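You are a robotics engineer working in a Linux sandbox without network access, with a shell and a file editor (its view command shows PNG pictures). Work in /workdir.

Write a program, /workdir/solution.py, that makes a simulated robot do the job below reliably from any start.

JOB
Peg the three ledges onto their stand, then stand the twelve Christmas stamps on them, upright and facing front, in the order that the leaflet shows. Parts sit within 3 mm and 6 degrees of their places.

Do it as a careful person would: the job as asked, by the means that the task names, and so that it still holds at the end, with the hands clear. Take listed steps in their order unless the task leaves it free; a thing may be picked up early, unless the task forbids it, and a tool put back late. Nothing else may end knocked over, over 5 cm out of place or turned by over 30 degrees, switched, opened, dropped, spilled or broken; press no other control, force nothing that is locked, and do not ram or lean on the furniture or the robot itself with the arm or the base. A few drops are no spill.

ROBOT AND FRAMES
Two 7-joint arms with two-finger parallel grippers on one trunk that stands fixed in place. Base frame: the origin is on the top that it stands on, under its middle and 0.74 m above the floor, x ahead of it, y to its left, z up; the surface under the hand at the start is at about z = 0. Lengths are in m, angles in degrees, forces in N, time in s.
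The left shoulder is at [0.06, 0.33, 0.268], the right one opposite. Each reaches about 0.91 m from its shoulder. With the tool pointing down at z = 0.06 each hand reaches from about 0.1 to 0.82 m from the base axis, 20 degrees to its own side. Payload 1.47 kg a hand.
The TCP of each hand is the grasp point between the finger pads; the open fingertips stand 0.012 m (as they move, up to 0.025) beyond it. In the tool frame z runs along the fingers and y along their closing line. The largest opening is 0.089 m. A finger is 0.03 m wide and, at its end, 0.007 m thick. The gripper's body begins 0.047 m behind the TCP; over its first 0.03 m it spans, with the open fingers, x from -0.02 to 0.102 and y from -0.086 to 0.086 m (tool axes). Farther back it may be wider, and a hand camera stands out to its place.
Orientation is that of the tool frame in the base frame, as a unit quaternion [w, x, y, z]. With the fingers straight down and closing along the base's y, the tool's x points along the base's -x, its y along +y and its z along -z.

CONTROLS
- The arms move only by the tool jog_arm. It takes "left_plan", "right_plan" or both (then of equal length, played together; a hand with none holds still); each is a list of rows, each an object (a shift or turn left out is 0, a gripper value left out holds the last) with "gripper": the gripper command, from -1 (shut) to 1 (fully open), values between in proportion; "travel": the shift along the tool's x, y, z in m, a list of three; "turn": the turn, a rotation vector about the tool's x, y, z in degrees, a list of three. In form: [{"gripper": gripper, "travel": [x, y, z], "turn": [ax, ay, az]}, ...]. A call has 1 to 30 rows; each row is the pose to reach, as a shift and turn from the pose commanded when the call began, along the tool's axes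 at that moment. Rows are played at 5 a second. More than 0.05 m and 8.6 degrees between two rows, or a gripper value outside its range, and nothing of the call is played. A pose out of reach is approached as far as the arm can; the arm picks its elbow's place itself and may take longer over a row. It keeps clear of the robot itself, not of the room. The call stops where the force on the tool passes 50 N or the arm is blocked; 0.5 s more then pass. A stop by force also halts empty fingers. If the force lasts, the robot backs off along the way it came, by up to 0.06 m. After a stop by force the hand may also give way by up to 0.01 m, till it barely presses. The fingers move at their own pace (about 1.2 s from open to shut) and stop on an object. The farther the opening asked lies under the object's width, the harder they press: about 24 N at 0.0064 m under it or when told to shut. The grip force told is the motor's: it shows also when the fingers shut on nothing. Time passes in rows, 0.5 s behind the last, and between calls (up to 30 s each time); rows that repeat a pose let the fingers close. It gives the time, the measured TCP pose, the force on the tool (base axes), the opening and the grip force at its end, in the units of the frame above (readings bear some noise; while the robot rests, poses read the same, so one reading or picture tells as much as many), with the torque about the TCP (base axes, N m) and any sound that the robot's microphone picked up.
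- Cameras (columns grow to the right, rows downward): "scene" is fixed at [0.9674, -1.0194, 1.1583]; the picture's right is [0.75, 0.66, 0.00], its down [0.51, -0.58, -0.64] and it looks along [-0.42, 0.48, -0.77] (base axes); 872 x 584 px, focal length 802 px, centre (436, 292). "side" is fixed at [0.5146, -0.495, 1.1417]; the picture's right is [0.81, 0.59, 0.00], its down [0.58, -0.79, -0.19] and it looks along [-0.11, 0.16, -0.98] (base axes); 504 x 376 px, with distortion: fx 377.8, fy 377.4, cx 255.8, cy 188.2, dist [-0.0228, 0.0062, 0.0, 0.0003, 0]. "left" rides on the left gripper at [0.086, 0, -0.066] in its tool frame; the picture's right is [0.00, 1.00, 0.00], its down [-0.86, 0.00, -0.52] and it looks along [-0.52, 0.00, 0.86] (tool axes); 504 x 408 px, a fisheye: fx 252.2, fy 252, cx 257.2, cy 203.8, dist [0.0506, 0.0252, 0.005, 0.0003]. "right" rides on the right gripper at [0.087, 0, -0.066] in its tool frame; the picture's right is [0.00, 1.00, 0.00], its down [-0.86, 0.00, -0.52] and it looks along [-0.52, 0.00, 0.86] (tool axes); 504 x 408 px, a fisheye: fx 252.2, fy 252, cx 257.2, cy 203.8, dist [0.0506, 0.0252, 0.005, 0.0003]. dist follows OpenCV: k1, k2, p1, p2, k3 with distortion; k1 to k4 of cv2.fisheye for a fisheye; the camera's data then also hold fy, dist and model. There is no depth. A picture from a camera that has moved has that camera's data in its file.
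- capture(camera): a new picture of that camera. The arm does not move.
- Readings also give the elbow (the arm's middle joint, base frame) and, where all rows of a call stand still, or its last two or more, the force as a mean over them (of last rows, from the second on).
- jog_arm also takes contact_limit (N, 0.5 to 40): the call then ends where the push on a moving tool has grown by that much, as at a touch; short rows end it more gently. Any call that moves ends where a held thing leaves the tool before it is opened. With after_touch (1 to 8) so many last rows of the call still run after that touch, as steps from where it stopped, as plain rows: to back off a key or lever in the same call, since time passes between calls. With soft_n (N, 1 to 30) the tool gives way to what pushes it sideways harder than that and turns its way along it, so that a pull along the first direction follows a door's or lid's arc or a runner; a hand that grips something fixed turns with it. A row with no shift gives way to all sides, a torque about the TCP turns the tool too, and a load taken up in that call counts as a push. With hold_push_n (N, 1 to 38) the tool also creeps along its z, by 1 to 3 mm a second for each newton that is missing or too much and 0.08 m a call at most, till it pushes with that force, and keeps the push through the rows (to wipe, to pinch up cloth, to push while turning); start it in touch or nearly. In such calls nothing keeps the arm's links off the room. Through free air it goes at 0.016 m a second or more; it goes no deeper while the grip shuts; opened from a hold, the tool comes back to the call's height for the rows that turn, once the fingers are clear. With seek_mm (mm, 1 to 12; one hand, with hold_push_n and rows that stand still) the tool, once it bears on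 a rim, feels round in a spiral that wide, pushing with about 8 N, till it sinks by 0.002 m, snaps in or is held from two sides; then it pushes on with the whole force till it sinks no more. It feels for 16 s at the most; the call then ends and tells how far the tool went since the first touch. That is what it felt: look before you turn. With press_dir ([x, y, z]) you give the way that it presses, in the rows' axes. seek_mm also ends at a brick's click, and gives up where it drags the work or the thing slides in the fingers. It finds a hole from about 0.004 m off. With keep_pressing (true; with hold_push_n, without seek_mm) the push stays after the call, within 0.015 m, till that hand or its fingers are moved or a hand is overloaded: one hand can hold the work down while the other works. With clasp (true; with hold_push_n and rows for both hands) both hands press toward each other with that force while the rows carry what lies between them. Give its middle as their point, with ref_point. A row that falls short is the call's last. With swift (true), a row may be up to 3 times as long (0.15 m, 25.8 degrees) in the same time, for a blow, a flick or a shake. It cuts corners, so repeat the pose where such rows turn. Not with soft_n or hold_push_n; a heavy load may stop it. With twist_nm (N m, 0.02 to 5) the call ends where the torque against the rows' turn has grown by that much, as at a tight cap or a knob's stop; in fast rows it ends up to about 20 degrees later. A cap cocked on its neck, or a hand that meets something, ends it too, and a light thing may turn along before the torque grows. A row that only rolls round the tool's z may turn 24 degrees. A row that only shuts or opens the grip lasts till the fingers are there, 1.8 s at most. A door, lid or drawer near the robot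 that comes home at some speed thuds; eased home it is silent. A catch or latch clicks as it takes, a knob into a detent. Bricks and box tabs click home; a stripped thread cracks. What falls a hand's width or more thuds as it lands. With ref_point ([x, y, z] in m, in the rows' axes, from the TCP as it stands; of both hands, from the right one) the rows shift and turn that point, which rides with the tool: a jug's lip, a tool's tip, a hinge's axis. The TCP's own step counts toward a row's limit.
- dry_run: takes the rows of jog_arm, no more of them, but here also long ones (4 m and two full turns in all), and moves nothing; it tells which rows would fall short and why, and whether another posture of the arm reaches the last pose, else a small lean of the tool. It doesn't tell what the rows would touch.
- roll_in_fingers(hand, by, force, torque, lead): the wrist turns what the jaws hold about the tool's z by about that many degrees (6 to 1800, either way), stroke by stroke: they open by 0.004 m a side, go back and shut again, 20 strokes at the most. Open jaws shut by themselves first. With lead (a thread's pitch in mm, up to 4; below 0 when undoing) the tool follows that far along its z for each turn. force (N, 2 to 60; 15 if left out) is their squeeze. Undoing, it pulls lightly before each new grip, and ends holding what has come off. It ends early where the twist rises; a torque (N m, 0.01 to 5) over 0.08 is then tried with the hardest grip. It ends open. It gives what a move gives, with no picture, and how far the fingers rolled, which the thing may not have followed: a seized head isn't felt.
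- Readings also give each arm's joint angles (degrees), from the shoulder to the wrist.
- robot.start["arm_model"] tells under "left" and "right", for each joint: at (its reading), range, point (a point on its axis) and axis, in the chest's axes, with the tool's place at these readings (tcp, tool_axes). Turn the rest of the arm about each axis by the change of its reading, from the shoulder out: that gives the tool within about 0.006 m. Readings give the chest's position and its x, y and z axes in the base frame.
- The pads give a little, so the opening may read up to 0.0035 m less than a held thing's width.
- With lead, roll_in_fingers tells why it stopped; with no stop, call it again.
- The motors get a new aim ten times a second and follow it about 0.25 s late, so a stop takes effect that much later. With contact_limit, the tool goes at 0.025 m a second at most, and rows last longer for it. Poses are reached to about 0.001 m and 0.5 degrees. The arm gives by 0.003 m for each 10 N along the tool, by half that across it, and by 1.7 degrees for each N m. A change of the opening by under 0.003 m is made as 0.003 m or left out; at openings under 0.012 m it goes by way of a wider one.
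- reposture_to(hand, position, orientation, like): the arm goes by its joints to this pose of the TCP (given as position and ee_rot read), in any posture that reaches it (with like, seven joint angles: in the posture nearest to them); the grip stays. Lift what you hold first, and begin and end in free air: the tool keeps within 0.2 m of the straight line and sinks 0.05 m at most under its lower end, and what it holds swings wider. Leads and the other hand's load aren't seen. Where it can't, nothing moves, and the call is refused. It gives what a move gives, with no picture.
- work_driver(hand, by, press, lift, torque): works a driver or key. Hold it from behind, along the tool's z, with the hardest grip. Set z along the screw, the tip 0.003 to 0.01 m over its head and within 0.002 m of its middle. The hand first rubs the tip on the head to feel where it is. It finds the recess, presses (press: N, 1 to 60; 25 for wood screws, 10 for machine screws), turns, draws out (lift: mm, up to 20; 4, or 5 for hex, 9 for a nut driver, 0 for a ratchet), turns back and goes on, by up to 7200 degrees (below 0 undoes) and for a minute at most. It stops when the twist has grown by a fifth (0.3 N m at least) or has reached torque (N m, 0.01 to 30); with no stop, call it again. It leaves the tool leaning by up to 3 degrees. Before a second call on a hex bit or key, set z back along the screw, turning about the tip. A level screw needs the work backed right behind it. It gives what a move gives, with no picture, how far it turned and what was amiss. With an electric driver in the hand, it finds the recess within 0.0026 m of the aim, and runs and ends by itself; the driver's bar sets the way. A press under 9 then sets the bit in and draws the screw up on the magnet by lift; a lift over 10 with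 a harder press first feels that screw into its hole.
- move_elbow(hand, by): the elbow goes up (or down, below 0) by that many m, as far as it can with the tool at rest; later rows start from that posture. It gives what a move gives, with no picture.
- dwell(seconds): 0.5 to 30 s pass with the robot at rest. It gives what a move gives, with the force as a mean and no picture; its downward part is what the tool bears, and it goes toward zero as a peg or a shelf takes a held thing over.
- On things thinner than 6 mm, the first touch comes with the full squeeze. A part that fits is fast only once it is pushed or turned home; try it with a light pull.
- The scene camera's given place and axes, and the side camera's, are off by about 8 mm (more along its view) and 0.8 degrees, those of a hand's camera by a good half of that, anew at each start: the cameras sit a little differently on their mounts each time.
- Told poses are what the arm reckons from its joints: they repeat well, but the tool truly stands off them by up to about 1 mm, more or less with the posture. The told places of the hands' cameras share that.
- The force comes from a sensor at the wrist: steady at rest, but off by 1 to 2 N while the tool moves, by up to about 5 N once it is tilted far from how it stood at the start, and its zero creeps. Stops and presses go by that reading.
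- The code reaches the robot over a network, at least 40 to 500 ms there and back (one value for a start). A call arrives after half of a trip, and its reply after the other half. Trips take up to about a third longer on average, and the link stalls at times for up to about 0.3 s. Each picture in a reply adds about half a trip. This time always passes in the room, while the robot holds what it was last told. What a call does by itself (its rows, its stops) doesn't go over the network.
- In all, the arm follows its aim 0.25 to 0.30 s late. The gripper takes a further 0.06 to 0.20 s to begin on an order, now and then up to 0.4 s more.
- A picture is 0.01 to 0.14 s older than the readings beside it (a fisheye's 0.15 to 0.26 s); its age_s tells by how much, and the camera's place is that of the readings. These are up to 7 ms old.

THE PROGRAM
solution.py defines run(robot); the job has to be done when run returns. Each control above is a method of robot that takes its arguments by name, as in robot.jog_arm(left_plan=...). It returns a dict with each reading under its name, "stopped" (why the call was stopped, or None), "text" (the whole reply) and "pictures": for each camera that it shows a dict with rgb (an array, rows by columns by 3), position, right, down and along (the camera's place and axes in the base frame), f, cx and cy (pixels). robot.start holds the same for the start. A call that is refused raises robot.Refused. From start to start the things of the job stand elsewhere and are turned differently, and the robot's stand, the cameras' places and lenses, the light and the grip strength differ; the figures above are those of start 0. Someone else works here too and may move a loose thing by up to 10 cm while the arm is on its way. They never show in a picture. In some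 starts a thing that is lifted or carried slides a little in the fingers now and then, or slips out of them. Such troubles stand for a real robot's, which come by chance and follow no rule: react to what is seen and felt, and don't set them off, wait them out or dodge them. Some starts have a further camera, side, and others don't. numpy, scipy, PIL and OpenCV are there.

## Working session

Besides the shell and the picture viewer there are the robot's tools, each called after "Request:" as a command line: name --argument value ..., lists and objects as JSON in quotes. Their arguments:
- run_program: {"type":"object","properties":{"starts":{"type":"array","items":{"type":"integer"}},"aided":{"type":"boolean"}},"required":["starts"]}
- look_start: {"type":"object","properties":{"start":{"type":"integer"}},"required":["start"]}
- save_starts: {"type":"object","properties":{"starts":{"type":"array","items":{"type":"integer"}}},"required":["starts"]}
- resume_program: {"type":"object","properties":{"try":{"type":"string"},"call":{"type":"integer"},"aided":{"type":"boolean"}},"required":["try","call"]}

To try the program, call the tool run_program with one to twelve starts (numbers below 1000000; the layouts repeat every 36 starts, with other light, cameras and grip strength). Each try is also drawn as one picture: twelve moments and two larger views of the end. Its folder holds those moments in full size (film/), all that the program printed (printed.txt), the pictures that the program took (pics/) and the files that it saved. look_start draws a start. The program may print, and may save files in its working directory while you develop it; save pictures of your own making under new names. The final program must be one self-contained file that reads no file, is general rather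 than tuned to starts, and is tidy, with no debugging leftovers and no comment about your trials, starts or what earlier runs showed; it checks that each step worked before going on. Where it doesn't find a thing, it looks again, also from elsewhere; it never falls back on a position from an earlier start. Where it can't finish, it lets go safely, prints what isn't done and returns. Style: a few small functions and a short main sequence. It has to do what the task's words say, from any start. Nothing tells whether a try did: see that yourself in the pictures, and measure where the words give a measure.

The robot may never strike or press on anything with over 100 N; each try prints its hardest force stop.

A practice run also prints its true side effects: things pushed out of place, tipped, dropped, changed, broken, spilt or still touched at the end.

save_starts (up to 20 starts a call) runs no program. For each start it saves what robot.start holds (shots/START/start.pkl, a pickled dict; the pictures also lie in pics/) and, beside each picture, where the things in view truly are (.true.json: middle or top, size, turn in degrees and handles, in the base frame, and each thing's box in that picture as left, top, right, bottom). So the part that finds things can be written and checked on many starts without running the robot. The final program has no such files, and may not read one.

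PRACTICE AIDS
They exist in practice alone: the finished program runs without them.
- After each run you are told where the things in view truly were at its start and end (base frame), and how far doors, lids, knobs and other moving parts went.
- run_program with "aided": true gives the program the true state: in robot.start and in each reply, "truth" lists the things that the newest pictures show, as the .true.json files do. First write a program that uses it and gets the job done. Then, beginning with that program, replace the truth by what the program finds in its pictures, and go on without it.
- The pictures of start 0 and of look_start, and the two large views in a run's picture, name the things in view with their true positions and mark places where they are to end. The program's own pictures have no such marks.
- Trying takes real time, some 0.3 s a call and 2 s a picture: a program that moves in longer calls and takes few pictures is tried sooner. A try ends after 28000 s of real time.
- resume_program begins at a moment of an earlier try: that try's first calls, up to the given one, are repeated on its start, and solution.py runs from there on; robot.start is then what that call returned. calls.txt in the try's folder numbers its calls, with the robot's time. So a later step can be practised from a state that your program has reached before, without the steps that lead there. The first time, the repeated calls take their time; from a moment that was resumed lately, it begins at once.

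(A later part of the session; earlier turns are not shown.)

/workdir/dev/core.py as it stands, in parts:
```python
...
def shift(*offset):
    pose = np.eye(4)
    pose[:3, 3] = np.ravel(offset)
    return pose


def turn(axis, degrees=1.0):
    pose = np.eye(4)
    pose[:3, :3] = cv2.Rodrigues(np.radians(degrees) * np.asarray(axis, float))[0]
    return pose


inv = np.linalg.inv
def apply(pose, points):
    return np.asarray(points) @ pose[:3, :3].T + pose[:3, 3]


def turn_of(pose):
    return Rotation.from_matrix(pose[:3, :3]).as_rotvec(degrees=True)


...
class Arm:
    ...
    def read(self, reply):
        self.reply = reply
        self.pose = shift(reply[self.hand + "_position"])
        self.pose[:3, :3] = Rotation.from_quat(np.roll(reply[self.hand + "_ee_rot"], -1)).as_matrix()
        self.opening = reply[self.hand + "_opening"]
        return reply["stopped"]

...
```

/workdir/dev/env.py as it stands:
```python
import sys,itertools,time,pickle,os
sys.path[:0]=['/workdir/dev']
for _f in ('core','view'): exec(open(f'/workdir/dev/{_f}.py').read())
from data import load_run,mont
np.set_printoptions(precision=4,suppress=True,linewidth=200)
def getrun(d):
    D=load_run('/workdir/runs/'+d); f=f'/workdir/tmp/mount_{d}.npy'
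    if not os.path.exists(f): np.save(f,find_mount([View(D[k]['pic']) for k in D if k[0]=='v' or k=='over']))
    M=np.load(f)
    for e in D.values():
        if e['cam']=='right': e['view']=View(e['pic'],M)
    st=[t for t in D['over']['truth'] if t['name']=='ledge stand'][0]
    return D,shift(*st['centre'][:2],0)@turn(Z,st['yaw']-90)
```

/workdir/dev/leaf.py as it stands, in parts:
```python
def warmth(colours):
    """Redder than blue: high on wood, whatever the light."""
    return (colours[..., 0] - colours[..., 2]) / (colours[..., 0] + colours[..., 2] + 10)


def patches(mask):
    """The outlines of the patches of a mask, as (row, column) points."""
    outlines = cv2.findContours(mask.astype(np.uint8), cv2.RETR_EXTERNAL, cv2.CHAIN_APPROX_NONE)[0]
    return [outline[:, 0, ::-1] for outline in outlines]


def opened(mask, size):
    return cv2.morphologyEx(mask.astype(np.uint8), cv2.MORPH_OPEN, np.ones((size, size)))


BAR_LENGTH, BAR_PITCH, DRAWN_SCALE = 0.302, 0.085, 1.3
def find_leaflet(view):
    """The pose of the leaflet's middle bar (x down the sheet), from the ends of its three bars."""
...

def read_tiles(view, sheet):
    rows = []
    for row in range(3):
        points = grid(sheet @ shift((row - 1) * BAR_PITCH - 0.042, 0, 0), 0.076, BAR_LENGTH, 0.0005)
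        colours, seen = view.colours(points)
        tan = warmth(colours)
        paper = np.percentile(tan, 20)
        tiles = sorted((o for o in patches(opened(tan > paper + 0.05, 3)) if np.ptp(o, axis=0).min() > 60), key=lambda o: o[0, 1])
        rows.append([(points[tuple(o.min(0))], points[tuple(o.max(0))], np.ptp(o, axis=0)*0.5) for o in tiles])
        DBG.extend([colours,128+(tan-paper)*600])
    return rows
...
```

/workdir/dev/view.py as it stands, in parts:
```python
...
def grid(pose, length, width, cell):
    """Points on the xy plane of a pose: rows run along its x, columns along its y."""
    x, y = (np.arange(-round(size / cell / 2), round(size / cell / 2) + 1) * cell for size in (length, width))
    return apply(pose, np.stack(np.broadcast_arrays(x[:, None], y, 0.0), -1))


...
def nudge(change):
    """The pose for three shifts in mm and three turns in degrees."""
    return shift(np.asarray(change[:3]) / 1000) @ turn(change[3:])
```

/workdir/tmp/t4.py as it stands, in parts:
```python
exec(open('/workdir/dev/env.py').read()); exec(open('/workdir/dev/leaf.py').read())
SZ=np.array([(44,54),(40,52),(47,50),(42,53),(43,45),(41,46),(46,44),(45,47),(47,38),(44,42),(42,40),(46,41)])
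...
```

View /workdir/tmp/a.png

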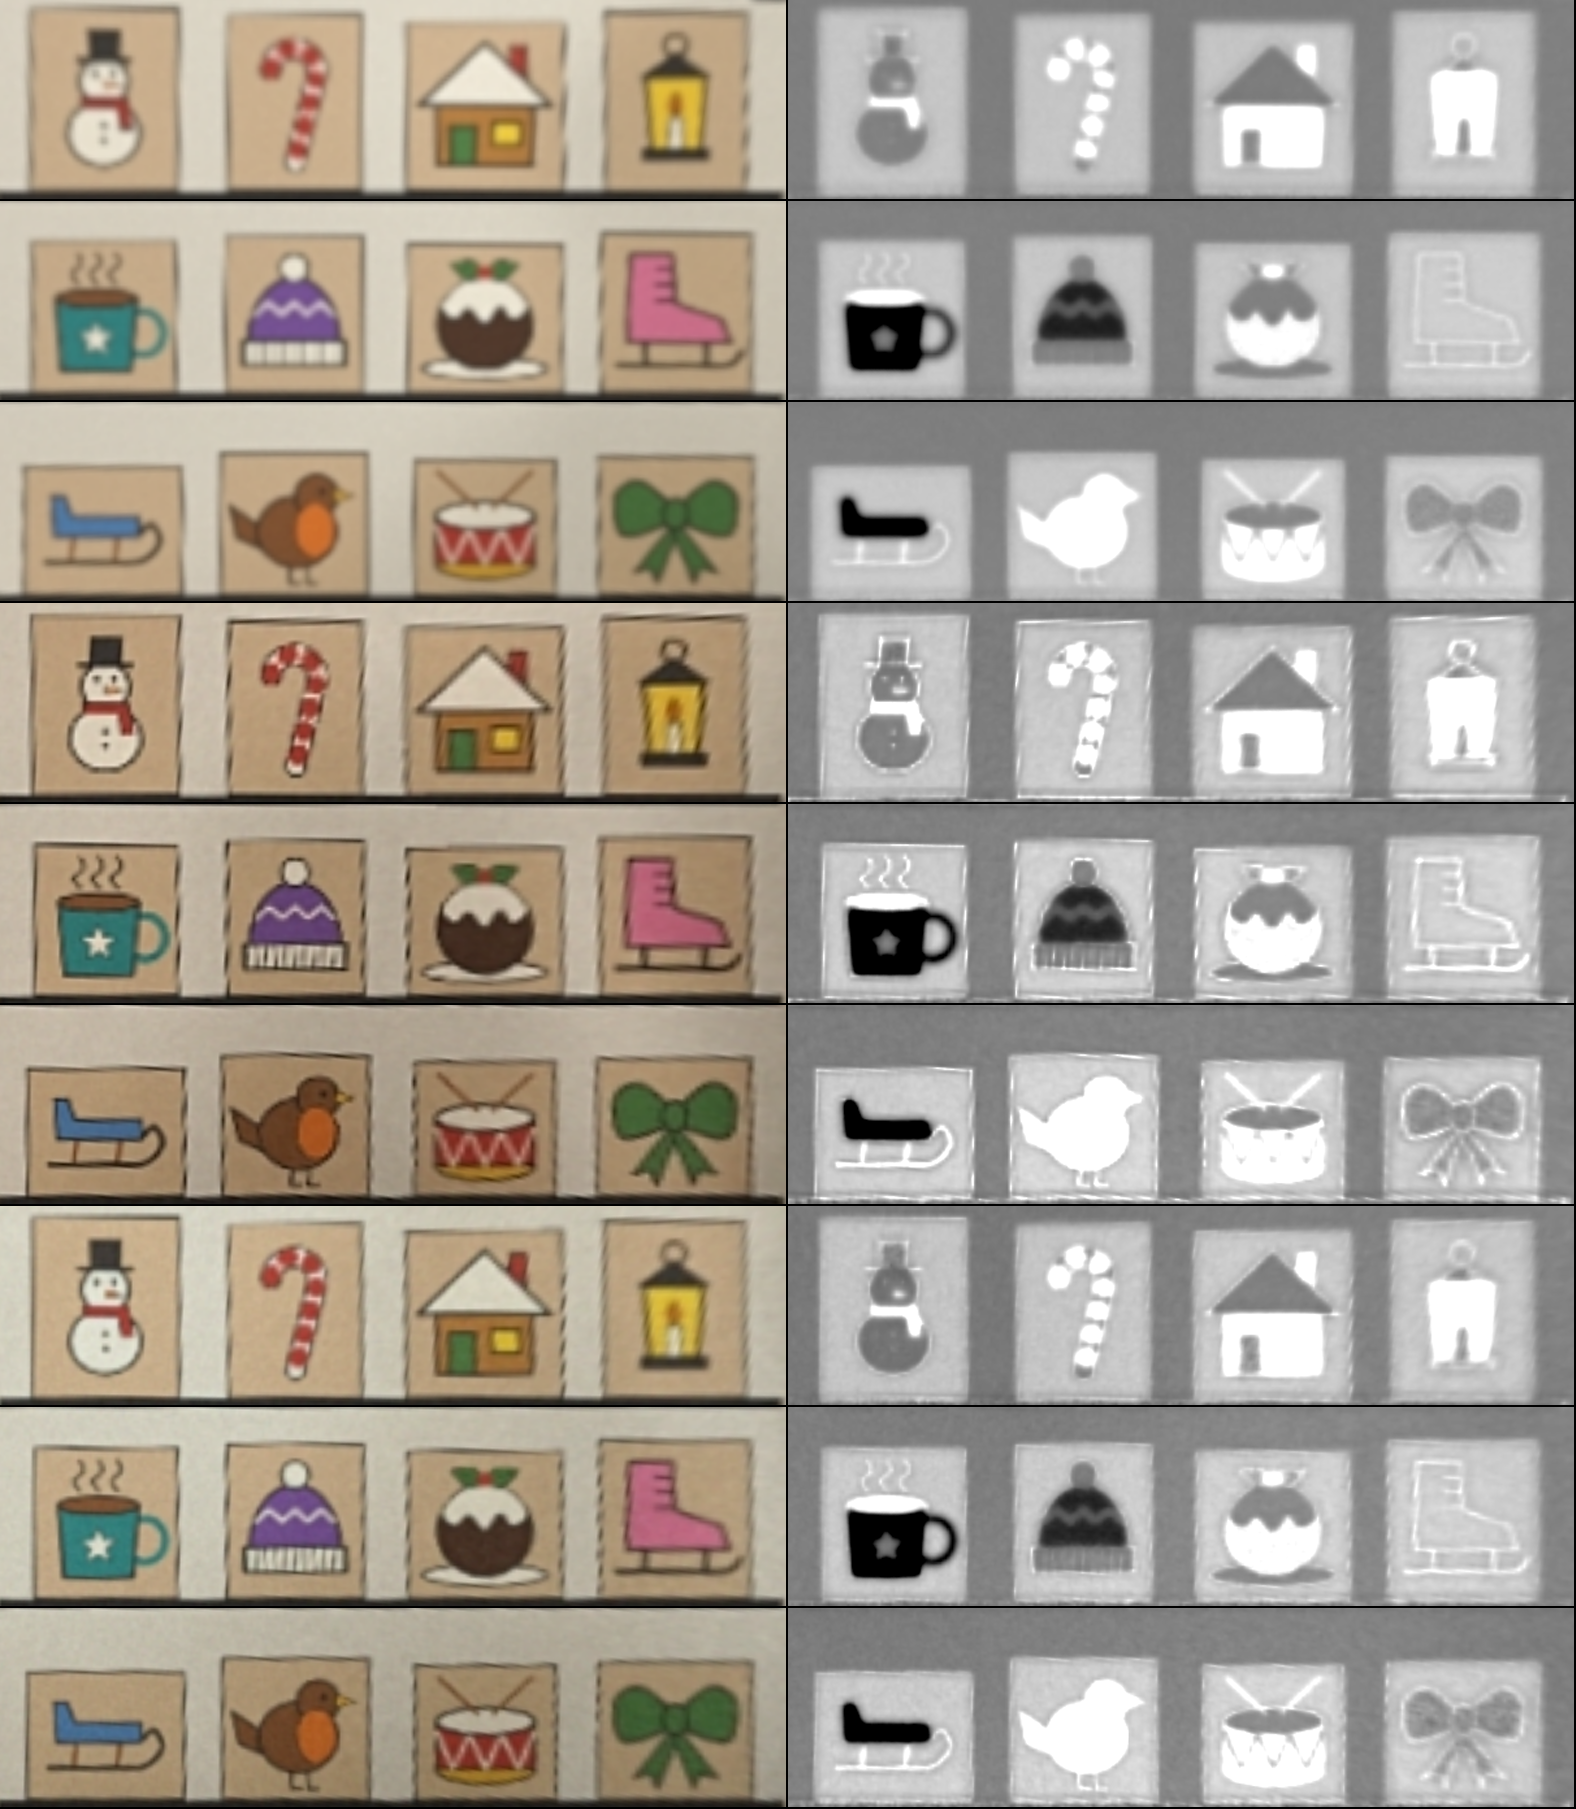

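```bash
cd /workdir; python - <<'E'
s=open('dev/leaf.py').read()
i=s.index('def read_tiles')
s=s[:i]+'''CELL = 0.0007


class Stamp:
    """Its pose is that of its face: x down the picture, y to the picture's right, z out of it."""

    def __init__(self, view, tile, size):
        self.size = size / DRAWN_SCALE
        self.face = grid(np.eye(4), *(self.size - 0.004), CELL)
        self.look = shades(view.colours(apply(tile, self.face * DRAWN_SCALE))[0])
        self.pose = None


def read_tiles(view, sheet):
    stamps = []
    for row in range(3):
        points = grid(shift((row - 1) * BAR_PITCH - 0.043, 0, 0), 0.076, BAR_LENGTH, 0.0005)
        colours, seen = view.colours(apply(sheet, points))
        tan = warmth(colours)
        for outline in sorted(patches(opened(tan > np.percentile(tan, 20) + 0.06, 3)), key=lambda o: o[0, 1]):
            m = cv2.moments(outline)
            if m["m00"] > 5000:
                middle = points[0, 0] + np.array([m["m10"], m["m01"], 0]) / m["m00"] * 0.0005
                stamps.append(Stamp(view, sheet @ shift(middle), np.sqrt(12 * np.array([m["mu20"], m["mu02"]]) / m["m00"]) * 0.0005))
    return stamps


def shades(colours):
    """What stays of a print under other light: its fine shading and its hues."""
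    red, green, blue = np.moveaxis(np.log(cv2.GaussianBlur(colours, (0, 0), 1) + 6), -1, 0)
    light = (red + green + blue) / 3
    return np.dstack([light - cv2.GaussianBlur(light, (0, 0), 6), (red - green) / 2, (green - blue) / 2])


def unit(values):
    values = (values - values.mean((0, 1))).ravel()
    return values / (np.linalg.norm(values) + 1e-9)


def align(view, stamp, pose, free=range(6)):
    """Moves a face's pose till the picture shows the print on it; also returns the likeness (up to 1)."""
    def seen(pose):
        return unit(shades(view.colours(apply(pose, stamp.face))[0]))

    steps, look = np.eye(6)[list(free)] * 0.5, unit(stamp.look)
    for _ in range(25):
        slopes = np.transpose([seen(pose @ nudge(step)) - seen(pose @ nudge(-step)) for step in steps]) / 2
        change = np.linalg.lstsq(slopes, look - seen(pose), rcond=None)[0] @ steps
        pose = pose @ nudge(np.clip(change, -3, 3))
        if abs(change).max() < 0.03:
            break
    return pose, seen(pose) @ look
'''
open('dev/leaf.py','w').write(s)
E
cat >> dev/env.py <<'E'
NAMES=[n+' stamp' for n in ['snowman','candy cane','cottage','lantern','cocoa','wool hat','pudding','skate','sled','robin','drum','bow']]
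SZ=np.array([(54,44),(52,40),(50,47),(53,42),(45,43),(46,41),(44,46),(47,45),(38,47),(42,44),(40,42),(41,46)])
def trueface(e,i):
    t=[t for t in e['truth'] if t['name']==NAMES[i]]
    if not t: return None
    t=t[0]; return shift(t['centre'])@turn(Z,t['yaw']-90)@turn(Y,90-t['tilt'])@shift(0,0,0.012)
def perr(a,b): w=inv(a)@b; return np.r_[w[:3,3]*1000,turn_of(w)]
E
cat > tmp/t5.py <<'E'
exec(open('/workdir/dev/env.py').read()); exec(open('/workdir/dev/leaf.py').read())
np.set_printoptions(precision=1)
for d in ('009_start15','009_start21','009_start34'):
    D,S=getrun(d); v=D['v6']['view']; st=read_tiles(v,find_leaflet(v))
    print(np.array([s.size*1000 for s in st]).T-SZ.T)
    for tag in 'abde':
        E=[]
        for i,s in enumerate(st):
            e=D.get('S%d%d0_%s'%(i//4,i%4,tag))
            if e is None: continue
            T=trueface(e,i); t=time.time(); p,sc=align(e['view'],s,T); E.append([*perr(T,p),sc*100])
        print(d,tag); print(np.array(E).T)
E
python tmp/t5.py
```

```text
leaflet [  4.4 175.  -37.2  -1.9   2.2   1.1] [ 0.1 -0.   0.1  0.1 -0.   0.1 -0.2 -0.1 -0.2 -0.   0.1 -0.1]
[[-0.1  0.6  0.4  0.6  5.9  0.9  0.7  0.9  0.7  1.   1.   0.9]
 [-0.5 -0.4 -0.6 -0.1  3.3 -0.1 -0.2 -0.1 -0.4 -0.2  0.1  0.1]]
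009_start15 a
[[ 0.2 -0.1  1.5  0.2 -2.2  0.1  1.2 -0.   1.1 -0.1  1.1  1. ]
 [-0.2 -0.1  0.2  0.1 -0.6  0.   0.1  0.3  0.5  0.1  0.2  0.4]
 [ 2.2  1.1  1.6  2.3  1.5  3.1  1.6  1.7  0.6  1.7  0.6  2. ]
 [ 7.6  0.2 -2.1  4.8  5.8 -0.4  2.   0.1  0.6 -4.4  1.6 -0.3]
 [ 4.8 -3.2 -0.2  3.7 -3.2  7.2 -4.1  0.3  6.2  0.9  2.9 -1.1]
 [-0.6 -0.4  0.5 -0.4  0.5 -0.   0.2  0.5  0.4 -0.2 -0.1  0. ]
 [96.5 95.8 95.7 93.4 90.5 96.6 98.  95.3 95.5 97.7 96.1 96. ]]
009_start15 b
[[ -0.   -0.1   1.1  -0.4  -2.   -0.1   1.3   0.1   0.9  -0.1   1.3   1.3]
 [ -0.8  -0.3   0.2  -0.4  -0.6   0.3   0.6   0.5   0.7  -0.1   0.1   0.6]
 [  2.    0.5   1.2   2.3   0.2   1.    0.8   0.7   1.9   0.8  -0.8   0.8]
 [ 13.3  16.6  -7.2  15.5   5.9  -2.4  -1.4   1.  -11.1   0.7  -0.4  -4.1]
 [  1.5   2.5  -0.2   1.6  -5.4   0.4  -4.    0.3 -13.   -3.8  -3.9  -3.5]
 [ -0.6  -0.6  -0.   -0.4  -0.4   0.4   0.5  -0.5   0.8   0.2  -0.3   0.5]
 [ 91.8  90.8  92.   90.1  90.6  91.5  96.   91.6  91.   92.4  93.   91.8]]
009_start15 d
[[  0.   -0.2  -0.4  -0.2  -3.8   0.1  -0.1  -0.5  -0.4  -0.5  -0.2  -0.1]
 [  0.1   0.   -0.3  -0.6  -1.9   0.4  -1.1  -0.2   0.2  -0.   -0.8  -0.7]
 [  0.2  -1.4  -1.3   0.8  -2.1   0.1   0.2   1.   -0.9   1.4  -2.   -0.8]
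 [-20.7 -20.   -2.8 -19.1   3.2 -13.   13.9 -18.2 -10.5 -18.9   0.1  -0.8]
 [  1.4   5.5  -1.7  -1.2 -13.5  -1.8  -4.5  -8.8 -11.7   2.   -7.5  -4.2]
 [  1.1   0.9  -0.2  -0.6   0.3  -1.1  -0.7  -0.7   0.6   0.   -0.5  -0.4]
 [ 88.3  86.7  87.7  88.9  83.5  85.6  90.6  86.3  87.5  87.1  88.6  84.1]]
009_start15 e
[[ -0.8   0.1  -0.2   0.4  -2.5  -0.1  -0.5  -0.2  -3.4  -0.7  -0.2   0.1]
 [ -0.1  -1.   -0.9  -0.9  -1.3  -0.3  -1.2  -0.   -0.2  -0.5  -0.8  -0.5]
 [  3.6  -0.9  -0.   -0.5  -3.   -1.   -0.1   2.   13.    0.9  -0.1   1.5]
 [  0.7  -1.2   1.6  -1.4  -0.1   1.5   1.6  -2.9 -14.7  -1.4   0.9  -3.6]
 [  5.1  -0.6  -0.4  -1.2 -25.3  -6.    0.8   2.7  13.9   2.7  -1.4   2.2]
 [ -0.2  -0.1  -0.2  -0.7   0.4  -0.    0.2  -1.1  -6.2  -0.6  -0.2  -0.7]
 [ 92.4  91.4  93.1  91.3  91.9  92.4  95.3  91.1  85.6  93.2  93.1  92.5]]
leaflet [ 21.  118.4 -14.5  -3.    1.9   1.9] [ 0.   0.   0.  -0.1 -0.  -0.1 -0.  -0.   0.   0.1 -0.   0.1]
[[-0.3 -0.3  0.2  0.1  5.5  0.5  0.6  0.8  0.6  0.8  0.9  0.8]
 [-0.9 -0.8 -0.5 -0.5  3.3 -0.5 -0.2 -0.3 -0.6 -0.4  0.1 -0.2]]
009_start21 a
[[  1.2   0.9   1.1   0.9  -2.    1.    1.    0.9   1.1   1.2   1.1   1.2]
 [  0.2   0.2  -0.3  -0.2  -1.   -0.1  -0.3  -0.4   0.2   0.3  -0.3   0.7]
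 [  1.7   0.6   0.7   0.1   0.8   1.1   1.    0.4   5.7   0.9  -0.6   1.2]
 [  2.6  -1.9  -1.    5.4   5.5   0.3   3.1   0.9 -13.1  -5.4   0.2   1.6]
 [  0.4  -3.7   5.7   0.   -4.4   3.4  -5.   -1.3  13.1   2.2   2.5  -1.1]
 [ -0.4  -0.4   0.5   0.2   0.5  -0.2   0.    0.3  -1.6  -0.4  -0.2   0. ]
 [ 96.9  96.8  96.9  95.3  95.   97.4  98.3  95.9  95.7  97.9  97.4  96.1]]
009_start21 b
[[  0.8   1.    1.   -0.2  -1.8  -0.1   1.1  -0.1   0.3   0.3   0.9   1.1]
 [  0.7   0.4  -0.1  -0.3  -1.1  -0.1   0.3   0.   -0.    0.8  -0.1   0.1]
 [  1.   -0.4  -0.6   0.9   0.1   1.2   0.4   1.2   0.2   0.5  -1.3  -0.2]
 [ 12.6  16.5  -2.8  16.    9.   11.3   3.6   9.8 -11.7 -10.5  -1.1  -0.9]
 [ -0.7   3.4   1.8  -0.6  -5.   -7.2  -3.5  -1.4 -13.2   2.   -2.9  -2.6]
 [ -0.3  -0.6   0.3  -0.3   0.   -0.3  -0.2   0.7   0.9   0.   -0.2  -0.4]
 [ 90.8  90.5  92.9  90.9  93.6  91.4  96.1  90.5  91.9  92.1  94.2  91.9]]
009_start21 d
[[  0.9   0.3   0.5   0.6  -2.5   0.5   0.4   0.2   0.5   0.3   1.    0.6]
 [ -0.4  -0.3  -0.4  -0.4   0.1  -0.4  -0.7   0.3   0.7  -0.4  -0.5  -0.4]
 [  1.   -1.6  -1.1  -0.3   0.4   1.3   0.5  -0.8  -2.8  -0.7  -2.6  -1.3]
 [ 16.9  22.6   0.7 -20.    9.7  17.1  13.7 -14.7 -11.8 -13.5   5.6   5.5]
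 [  0.2   3.8   1.6   0.5 -15.8  -6.9  -5.   -7.5 -13.   -0.3  -7.6  -3.7]
 [ -0.6  -0.7   0.1  -0.6  -1.2  -0.4  -0.4  -0.1   1.1  -0.   -0.2   0.4]
 [ 85.7  85.9  88.2  90.6  84.2  84.   89.   87.4  87.6  88.4  85.3  77.5]]
009_start21 e
[[ -0.4   0.5   0.5   0.1  -1.1   0.4   0.3   0.8  -0.4   0.    0.9   0.8]
 [ -0.3  -0.2  -0.4  -0.4  -1.1   0.3  -0.2   0.3  -0.    0.4  -0.3  -0.1]
 [  5.1  -0.2   0.9   3.6  -4.    0.2  -0.1   1.7   4.1   1.4  -1.3   0.5]
 [ -0.5  -1.7   0.2  -1.2  -2.7  -0.9  -1.   -2.9  -7.5  -1.7  -0.3  -5.9]
 [  5.2  -0.9   3.4   6.  -23.1   2.2   0.9   2.1  11.7   5.5  -4.1   6. ]
 [ -0.3  -0.2  -0.1  -0.2   1.   -0.6  -0.1  -1.   -2.7  -0.5   0.   -1. ]
 [ 92.7  90.2  91.9  92.8  92.7  92.9  94.9  91.2  89.2  93.3  91.8  89.5]]
leaflet [  6.7  27.1 -44.9   0.7   1.6   0.1] [ 0.1 -0.3 -0.1 -0.3  0.1  0.1 -0.1  0.   0.1  0.1 -0.1  0.3]
[[ 0.4  0.   0.1  0.9  6.7  0.7  0.8  1.   0.4  0.5  0.5  0.4]
 [-1.  -1.  -1.1 -0.9  3.  -0.9 -0.8 -0.7 -0.6 -0.7 -0.4 -0.3]]
009_start34 a
[[  1.6   1.5  -1.5   0.5   0.5   1.3]
 [ -0.4   0.3  -0.5  -0.5  -0.1  -0.3]
 [  1.6   1.7   0.5   1.5  -1.    1.8]
 [-11.7  -1.9  -5.3   6.7  -2.7   0.3]
 [ -2.1   1.1 -16.7  -5.9  -1.9   1.8]
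 [ -0.7   0.5  -0.4  -0.6  -0.2   0.1]
 [ 80.2  96.5  94.3  97.5  97.1  96.8]]
009_start34 b
[[ 0.6 -1.3  1.5  0.5  0.5]
 [-0.  -1.8  0.   0.   0. ]
 [ 1.6 -0.   1.4 -1.2  0.3]
 [-9.7 13.  -9.8 -6.1 -5.3]
 [-1.1 -3.3 -5.8 -7.5 -4.3]
 [ 0.7  0.1  0.2 -0.  -0.3]
 [91.2 90.1 95.6 93.8 91. ]]
009_start34 d
[[  1.9  -1.8   1.4   0.9   1.1]
 [ -0.5  -0.3  -0.3  -0.7  -0.5]
 [  0.1  -1.    0.7  -2.5  -0.3]
 [ -4.5 -12.9 -13.1  -6.6  -8.7]
 [  0.2 -12.6  -5.7  -6.9  -0.8]
 [  0.1  -0.3   0.2  -0.1  -0.2]
 [ 88.3  84.8  93.7  90.   87.3]]
009_start34 e
[[  0.8  -0.3   1.    1.4   1.3]
 [ -0.2  -1.2  -0.6   0.1  -0.3]
 [  2.2  -3.2   0.7  -1.5   1.2]
 [ -1.5   2.   -0.3  -2.7  -4.7]
 [  5.7 -23.5   1.7  -1.    3.5]
 [  0.6   0.    0.   -0.2  -0.3]
 [ 92.6  92.   93.6  91.1  92.6]]
```

```bash
cd /workdir && ls -la . dev tmp runs && cat dev/core.py
```

```text
.:
total 44
drwxr-xr-x  8 agent agent  4096 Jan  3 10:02 .
drwxr-xr-x 22 root  root   4096 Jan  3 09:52 ..
drwxr-xr-x  2 agent agent  4096 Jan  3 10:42 dev
drwxr-xr-x  2 agent agent  4096 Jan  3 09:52 pics
drwxr-xr-x 11 agent agent  4096 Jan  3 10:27 runs
drwxr-xr-x 42 agent agent  4096 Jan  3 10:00 shots
-rw-r--r--  1 agent agent 11385 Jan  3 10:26 solution.py
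drwxr-xr-x  3 agent agent  4096 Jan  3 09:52 start0
drwxr-xr-x  2 agent agent  4096 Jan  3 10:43 tmp

dev:
total 72
drwxr-xr-x 2 agent agent 4096 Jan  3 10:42 .
drwxr-xr-x 8 agent agent 4096 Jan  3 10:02 ..
-rw-r--r-- 1 agent agent 2021 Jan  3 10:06 cam0.py
-rw-r--r-- 1 agent agent 4803 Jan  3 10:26 core.py
-rw-r--r-- 1 agent agent 1542 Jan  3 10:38 data.py
-rw-r--r-- 1 agent agent 1571 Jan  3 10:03 e1.py
-rw-r--r-- 1 agent agent 2116 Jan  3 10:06 e2.py
-rw-r--r-- 1 agent agent 1177 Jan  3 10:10 e3.py
-rw-r--r-- 1 agent agent 3268 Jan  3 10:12 e4.py
-rw-r--r-- 1 agent agent 6582 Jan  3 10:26 e5.py
-rw-r--r-- 1 agent agent 1159 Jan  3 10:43 env.py
-rw-r--r-- 1 agent agent 4079 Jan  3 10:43 leaf.py
-rw-r--r-- 1 agent agent 5014 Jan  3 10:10 lib0.py
-rw-r--r-- 1 agent agent 2240 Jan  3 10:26 sim0.py
-rw-r--r-- 1 agent agent 3817 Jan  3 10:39 view.py

runs:
total 44
drwxr-xr-x 11 agent agent 4096 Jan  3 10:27 .
drwxr-xr-x  8 agent agent 4096 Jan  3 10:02 ..
drwxr-xr-x  3 agent agent 4096 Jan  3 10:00 003_start27
drwxr-xr-x  4 agent agent 4096 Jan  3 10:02 004_start0
drwxr-xr-x  4 agent agent 4096 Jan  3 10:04 005_start2
drwxr-xr-x  4 agent agent 4096 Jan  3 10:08 006_start2
drwxr-xr-x  4 agent agent 4096 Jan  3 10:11 007_start2
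drwxr-xr-x  4 agent agent 4096 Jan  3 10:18 008_start2
drwxr-xr-x  4 agent agent 4096 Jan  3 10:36 009_start15
drwxr-xr-x  4 agent agent 4096 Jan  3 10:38 009_start21
drwxr-xr-x  4 agent agent 4096 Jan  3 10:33 009_start34

tmp:
total 37056
drwxr-xr-x 2 agent agent    4096 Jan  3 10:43 .
drwxr-xr-x 8 agent agent    4096 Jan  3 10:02 ..
-rw-r--r-- 1 agent agent 2825138 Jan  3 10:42 a.png
-rw-r--r-- 1 agent agent 2653173 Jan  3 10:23 b.png
-rw-r--r-- 1 agent agent    2040 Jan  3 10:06 cal.py
-rw-r--r-- 1 agent agent     176 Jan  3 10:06 fix005.npy
-rw-r--r-- 1 agent agent     176 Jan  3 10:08 fix006.npy
-rw-r--r-- 1 agent agent    1041 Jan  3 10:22 k1.py
-rw-r--r-- 1 agent agent    1088 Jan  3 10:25 k2.py
-rw-r--r-- 1 agent agent     653 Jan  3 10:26 k3.py
-rw-r--r-- 1 agent agent     796 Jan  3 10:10 leaf.npz
-rw-r--r-- 1 agent agent     621 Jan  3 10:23 lf1.py
-rw-r--r-- 1 agent agent 4699244 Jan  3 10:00 m0.png
-rw-r--r-- 1 agent agent     873 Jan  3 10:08 m1.py
-rw-r--r-- 1 agent agent 4859591 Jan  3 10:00 m12.png
-rw-r--r-- 1 agent agent 4711295 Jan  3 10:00 m18.png
-rw-r--r-- 1 agent agent    1910 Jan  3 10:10 m2.py
-rw-r--r-- 1 agent agent 4782943 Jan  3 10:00 m24.png
-rw-r--r-- 1 agent agent     766 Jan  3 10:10 m3.py
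-rw-r--r-- 1 agent agent 4977227 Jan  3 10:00 m30.png
-rw-r--r-- 1 agent agent 3348388 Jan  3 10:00 m36.png
-rw-r--r-- 1 agent agent 4974455 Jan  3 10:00 m6.png
-rw-r--r-- 1 agent agent     566 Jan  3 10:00 mont.py
-rw-r--r-- 1 agent agent     256 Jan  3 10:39 mount_009_start15.npy
-rw-r--r-- 1 agent agent     256 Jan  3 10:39 mount_009_start21.npy
-rw-r--r-- 1 agent agent     256 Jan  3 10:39 mount_009_start34.npy
-rw-r--r-- 1 agent agent     913 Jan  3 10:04 show.py
-rw-r--r-- 1 agent agent     451 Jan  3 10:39 t1.py
-rw-r--r-- 1 agent agent     544 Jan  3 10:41 t2.py
-rw-r--r-- 1 agent agent     414 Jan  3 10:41 t3.py
-rw-r--r-- 1 agent agent     824 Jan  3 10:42 t4.py
-rw-r--r-- 1 agent agent     593 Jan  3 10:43 t5.py
import cv2
import numpy as np
from scipy.optimize import least_squares
from scipy.spatial.transform import Rotation

X, Y, Z = np.eye(3)
FULL_OPENING = 0.0888


class Trouble(Exception):
    """A step did not work out."""


# ---------------------------------------------------------------- poses (4 x 4)

def shift(*offset):
    pose = np.eye(4)
    pose[:3, 3] = np.ravel(offset)
    return pose


def turn(axis, degrees=1.0):
    pose = np.eye(4)
    pose[:3, :3] = cv2.Rodrigues(np.radians(degrees) * np.asarray(axis, float))[0]
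    return pose


inv = np.linalg.inv


def apply(pose, points):
    return np.asarray(points) @ pose[:3, :3].T + pose[:3, 3]


def turn_of(pose):
    return Rotation.from_matrix(pose[:3, :3]).as_rotvec(degrees=True)


def tool(x, y, z, heading=0, tilt=0):
    """Hand pose with the camera toward `heading` and the fingers leaning that way by `tilt`."""
    return shift(x, y, z) @ turn(Z, heading) @ turn(Y, -tilt) @ turn(X, 180)


# ---------------------------------------------------------------- the arm

class Arm:
    LOW = np.array([-130, -50, -45, 20, -150, 15, -168.])
    HIGH = np.array([130, 100, 45, 171, 150, 160, 168.])

    def __init__(self, robot, hand):
        self.robot, self.hand = robot, hand
        self.model = robot.start["arm_model"][hand]
        self.chest = shift(robot.start["chest position"])
        self.chest[:3, :3] = np.transpose(robot.start["chest axes"])
        self.read(robot.start)
        self.aim = self.pose

    def read(self, reply):
        self.reply = reply
        self.pose = shift(reply[self.hand + "_position"])
        self.pose[:3, :3] = Rotation.from_quat(np.roll(reply[self.hand + "_ee_rot"], -1)).as_matrix()
        self.opening = reply[self.hand + "_opening"]
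        return reply["stopped"]

    def forward(self, joints):
        pose = self.chest
        for angle, at, point, axis in zip(joints, *(self.model[k] for k in ("at", "point", "axis"))):
            pose = pose @ shift(point) @ turn(axis, angle - at) @ shift(np.negative(point))
        end = shift(self.model["tcp"])
        end[:3, :3] = np.transpose(self.model["tool_axes"])
        return pose @ end

    def posture(self, pose):
        """Joint angles for a pose, elbow up and well within the limits, or None."""
        def miss(joints):
            error = inv(pose) @ self.forward(joints)
            return np.r_[error[:3, 3] * 1000, turn_of(error) * 5, joints[2] * 0.005]

        reach = apply(pose, [0, 0, -0.25]) - apply(self.chest, self.model["point"][0])
        swivel = np.degrees(np.arctan2(reach[1], reach[0]))
        heading = np.degrees(np.arctan2(pose[0, 1], -pose[1, 1]))
        for bend in (0, -np.copysign(90, swivel - heading)):
            seed = np.clip([swivel, 10, 0, 130, bend, 60, swivel - heading - bend], self.LOW + 1, self.HIGH - 1)
            fit = least_squares(miss, seed, bounds=(self.LOW, self.HIGH), max_nfev=60)
            if np.linalg.norm(fit.fun[:6]) < 1:
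                return fit.x
        return None

    def swing(self, pose):
        """Goes by the joints to a pose in free air, which also resets the posture."""
        joints = self.posture(pose)
        if joints is None:
            raise Trouble("a pose is out of reach")
        quaternion = np.roll(Rotation.from_matrix(pose[:3, :3]).as_quat(), 1)
        stopped = self.read(self.robot.reposture_to(hand=self.hand, position=pose[:3, 3].tolist(),
                                                    orientation=quaternion.tolist(), like=joints.tolist()))
        self.aim = self.pose if stopped else pose
        return stopped

    def go(self, pose, opening=None, step=0.04, rest=0, **options):
        """Goes straight to a pose; returns why it was stopped, if it was."""
        while True:
            way = inv(self.aim) @ pose
            travel, swivel = way[:3, 3], turn_of(way)
            count = int(max(np.linalg.norm(travel) / step, np.linalg.norm(swivel) / 8)) + 1
            shares = np.arange(1, min(count, 30 - rest) + 1) / count
            grip = {} if opening is None else {"gripper": float(np.clip(2 * opening / FULL_OPENING - 1, -1, 1))}
            rows = [{"travel": (travel * s).tolist(), "turn": (swivel * s).tolist(), **grip}
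                    for s in [*shares, *[shares[-1]] * rest]]
            stopped = self.read(self.robot.jog_arm(**{self.hand + "_plan": rows}, **options))
            share = shares[-1]
            if stopped and "row's line" not in stopped:
                self.aim = self.pose
                return stopped
            if stopped:
                share = (inv(self.aim) @ self.pose)[:3, 3] @ travel / (travel @ travel)
            self.aim = self.aim @ shift(travel * share) @ turn(swivel * share)
            if stopped or share == 1:
                return stopped
```

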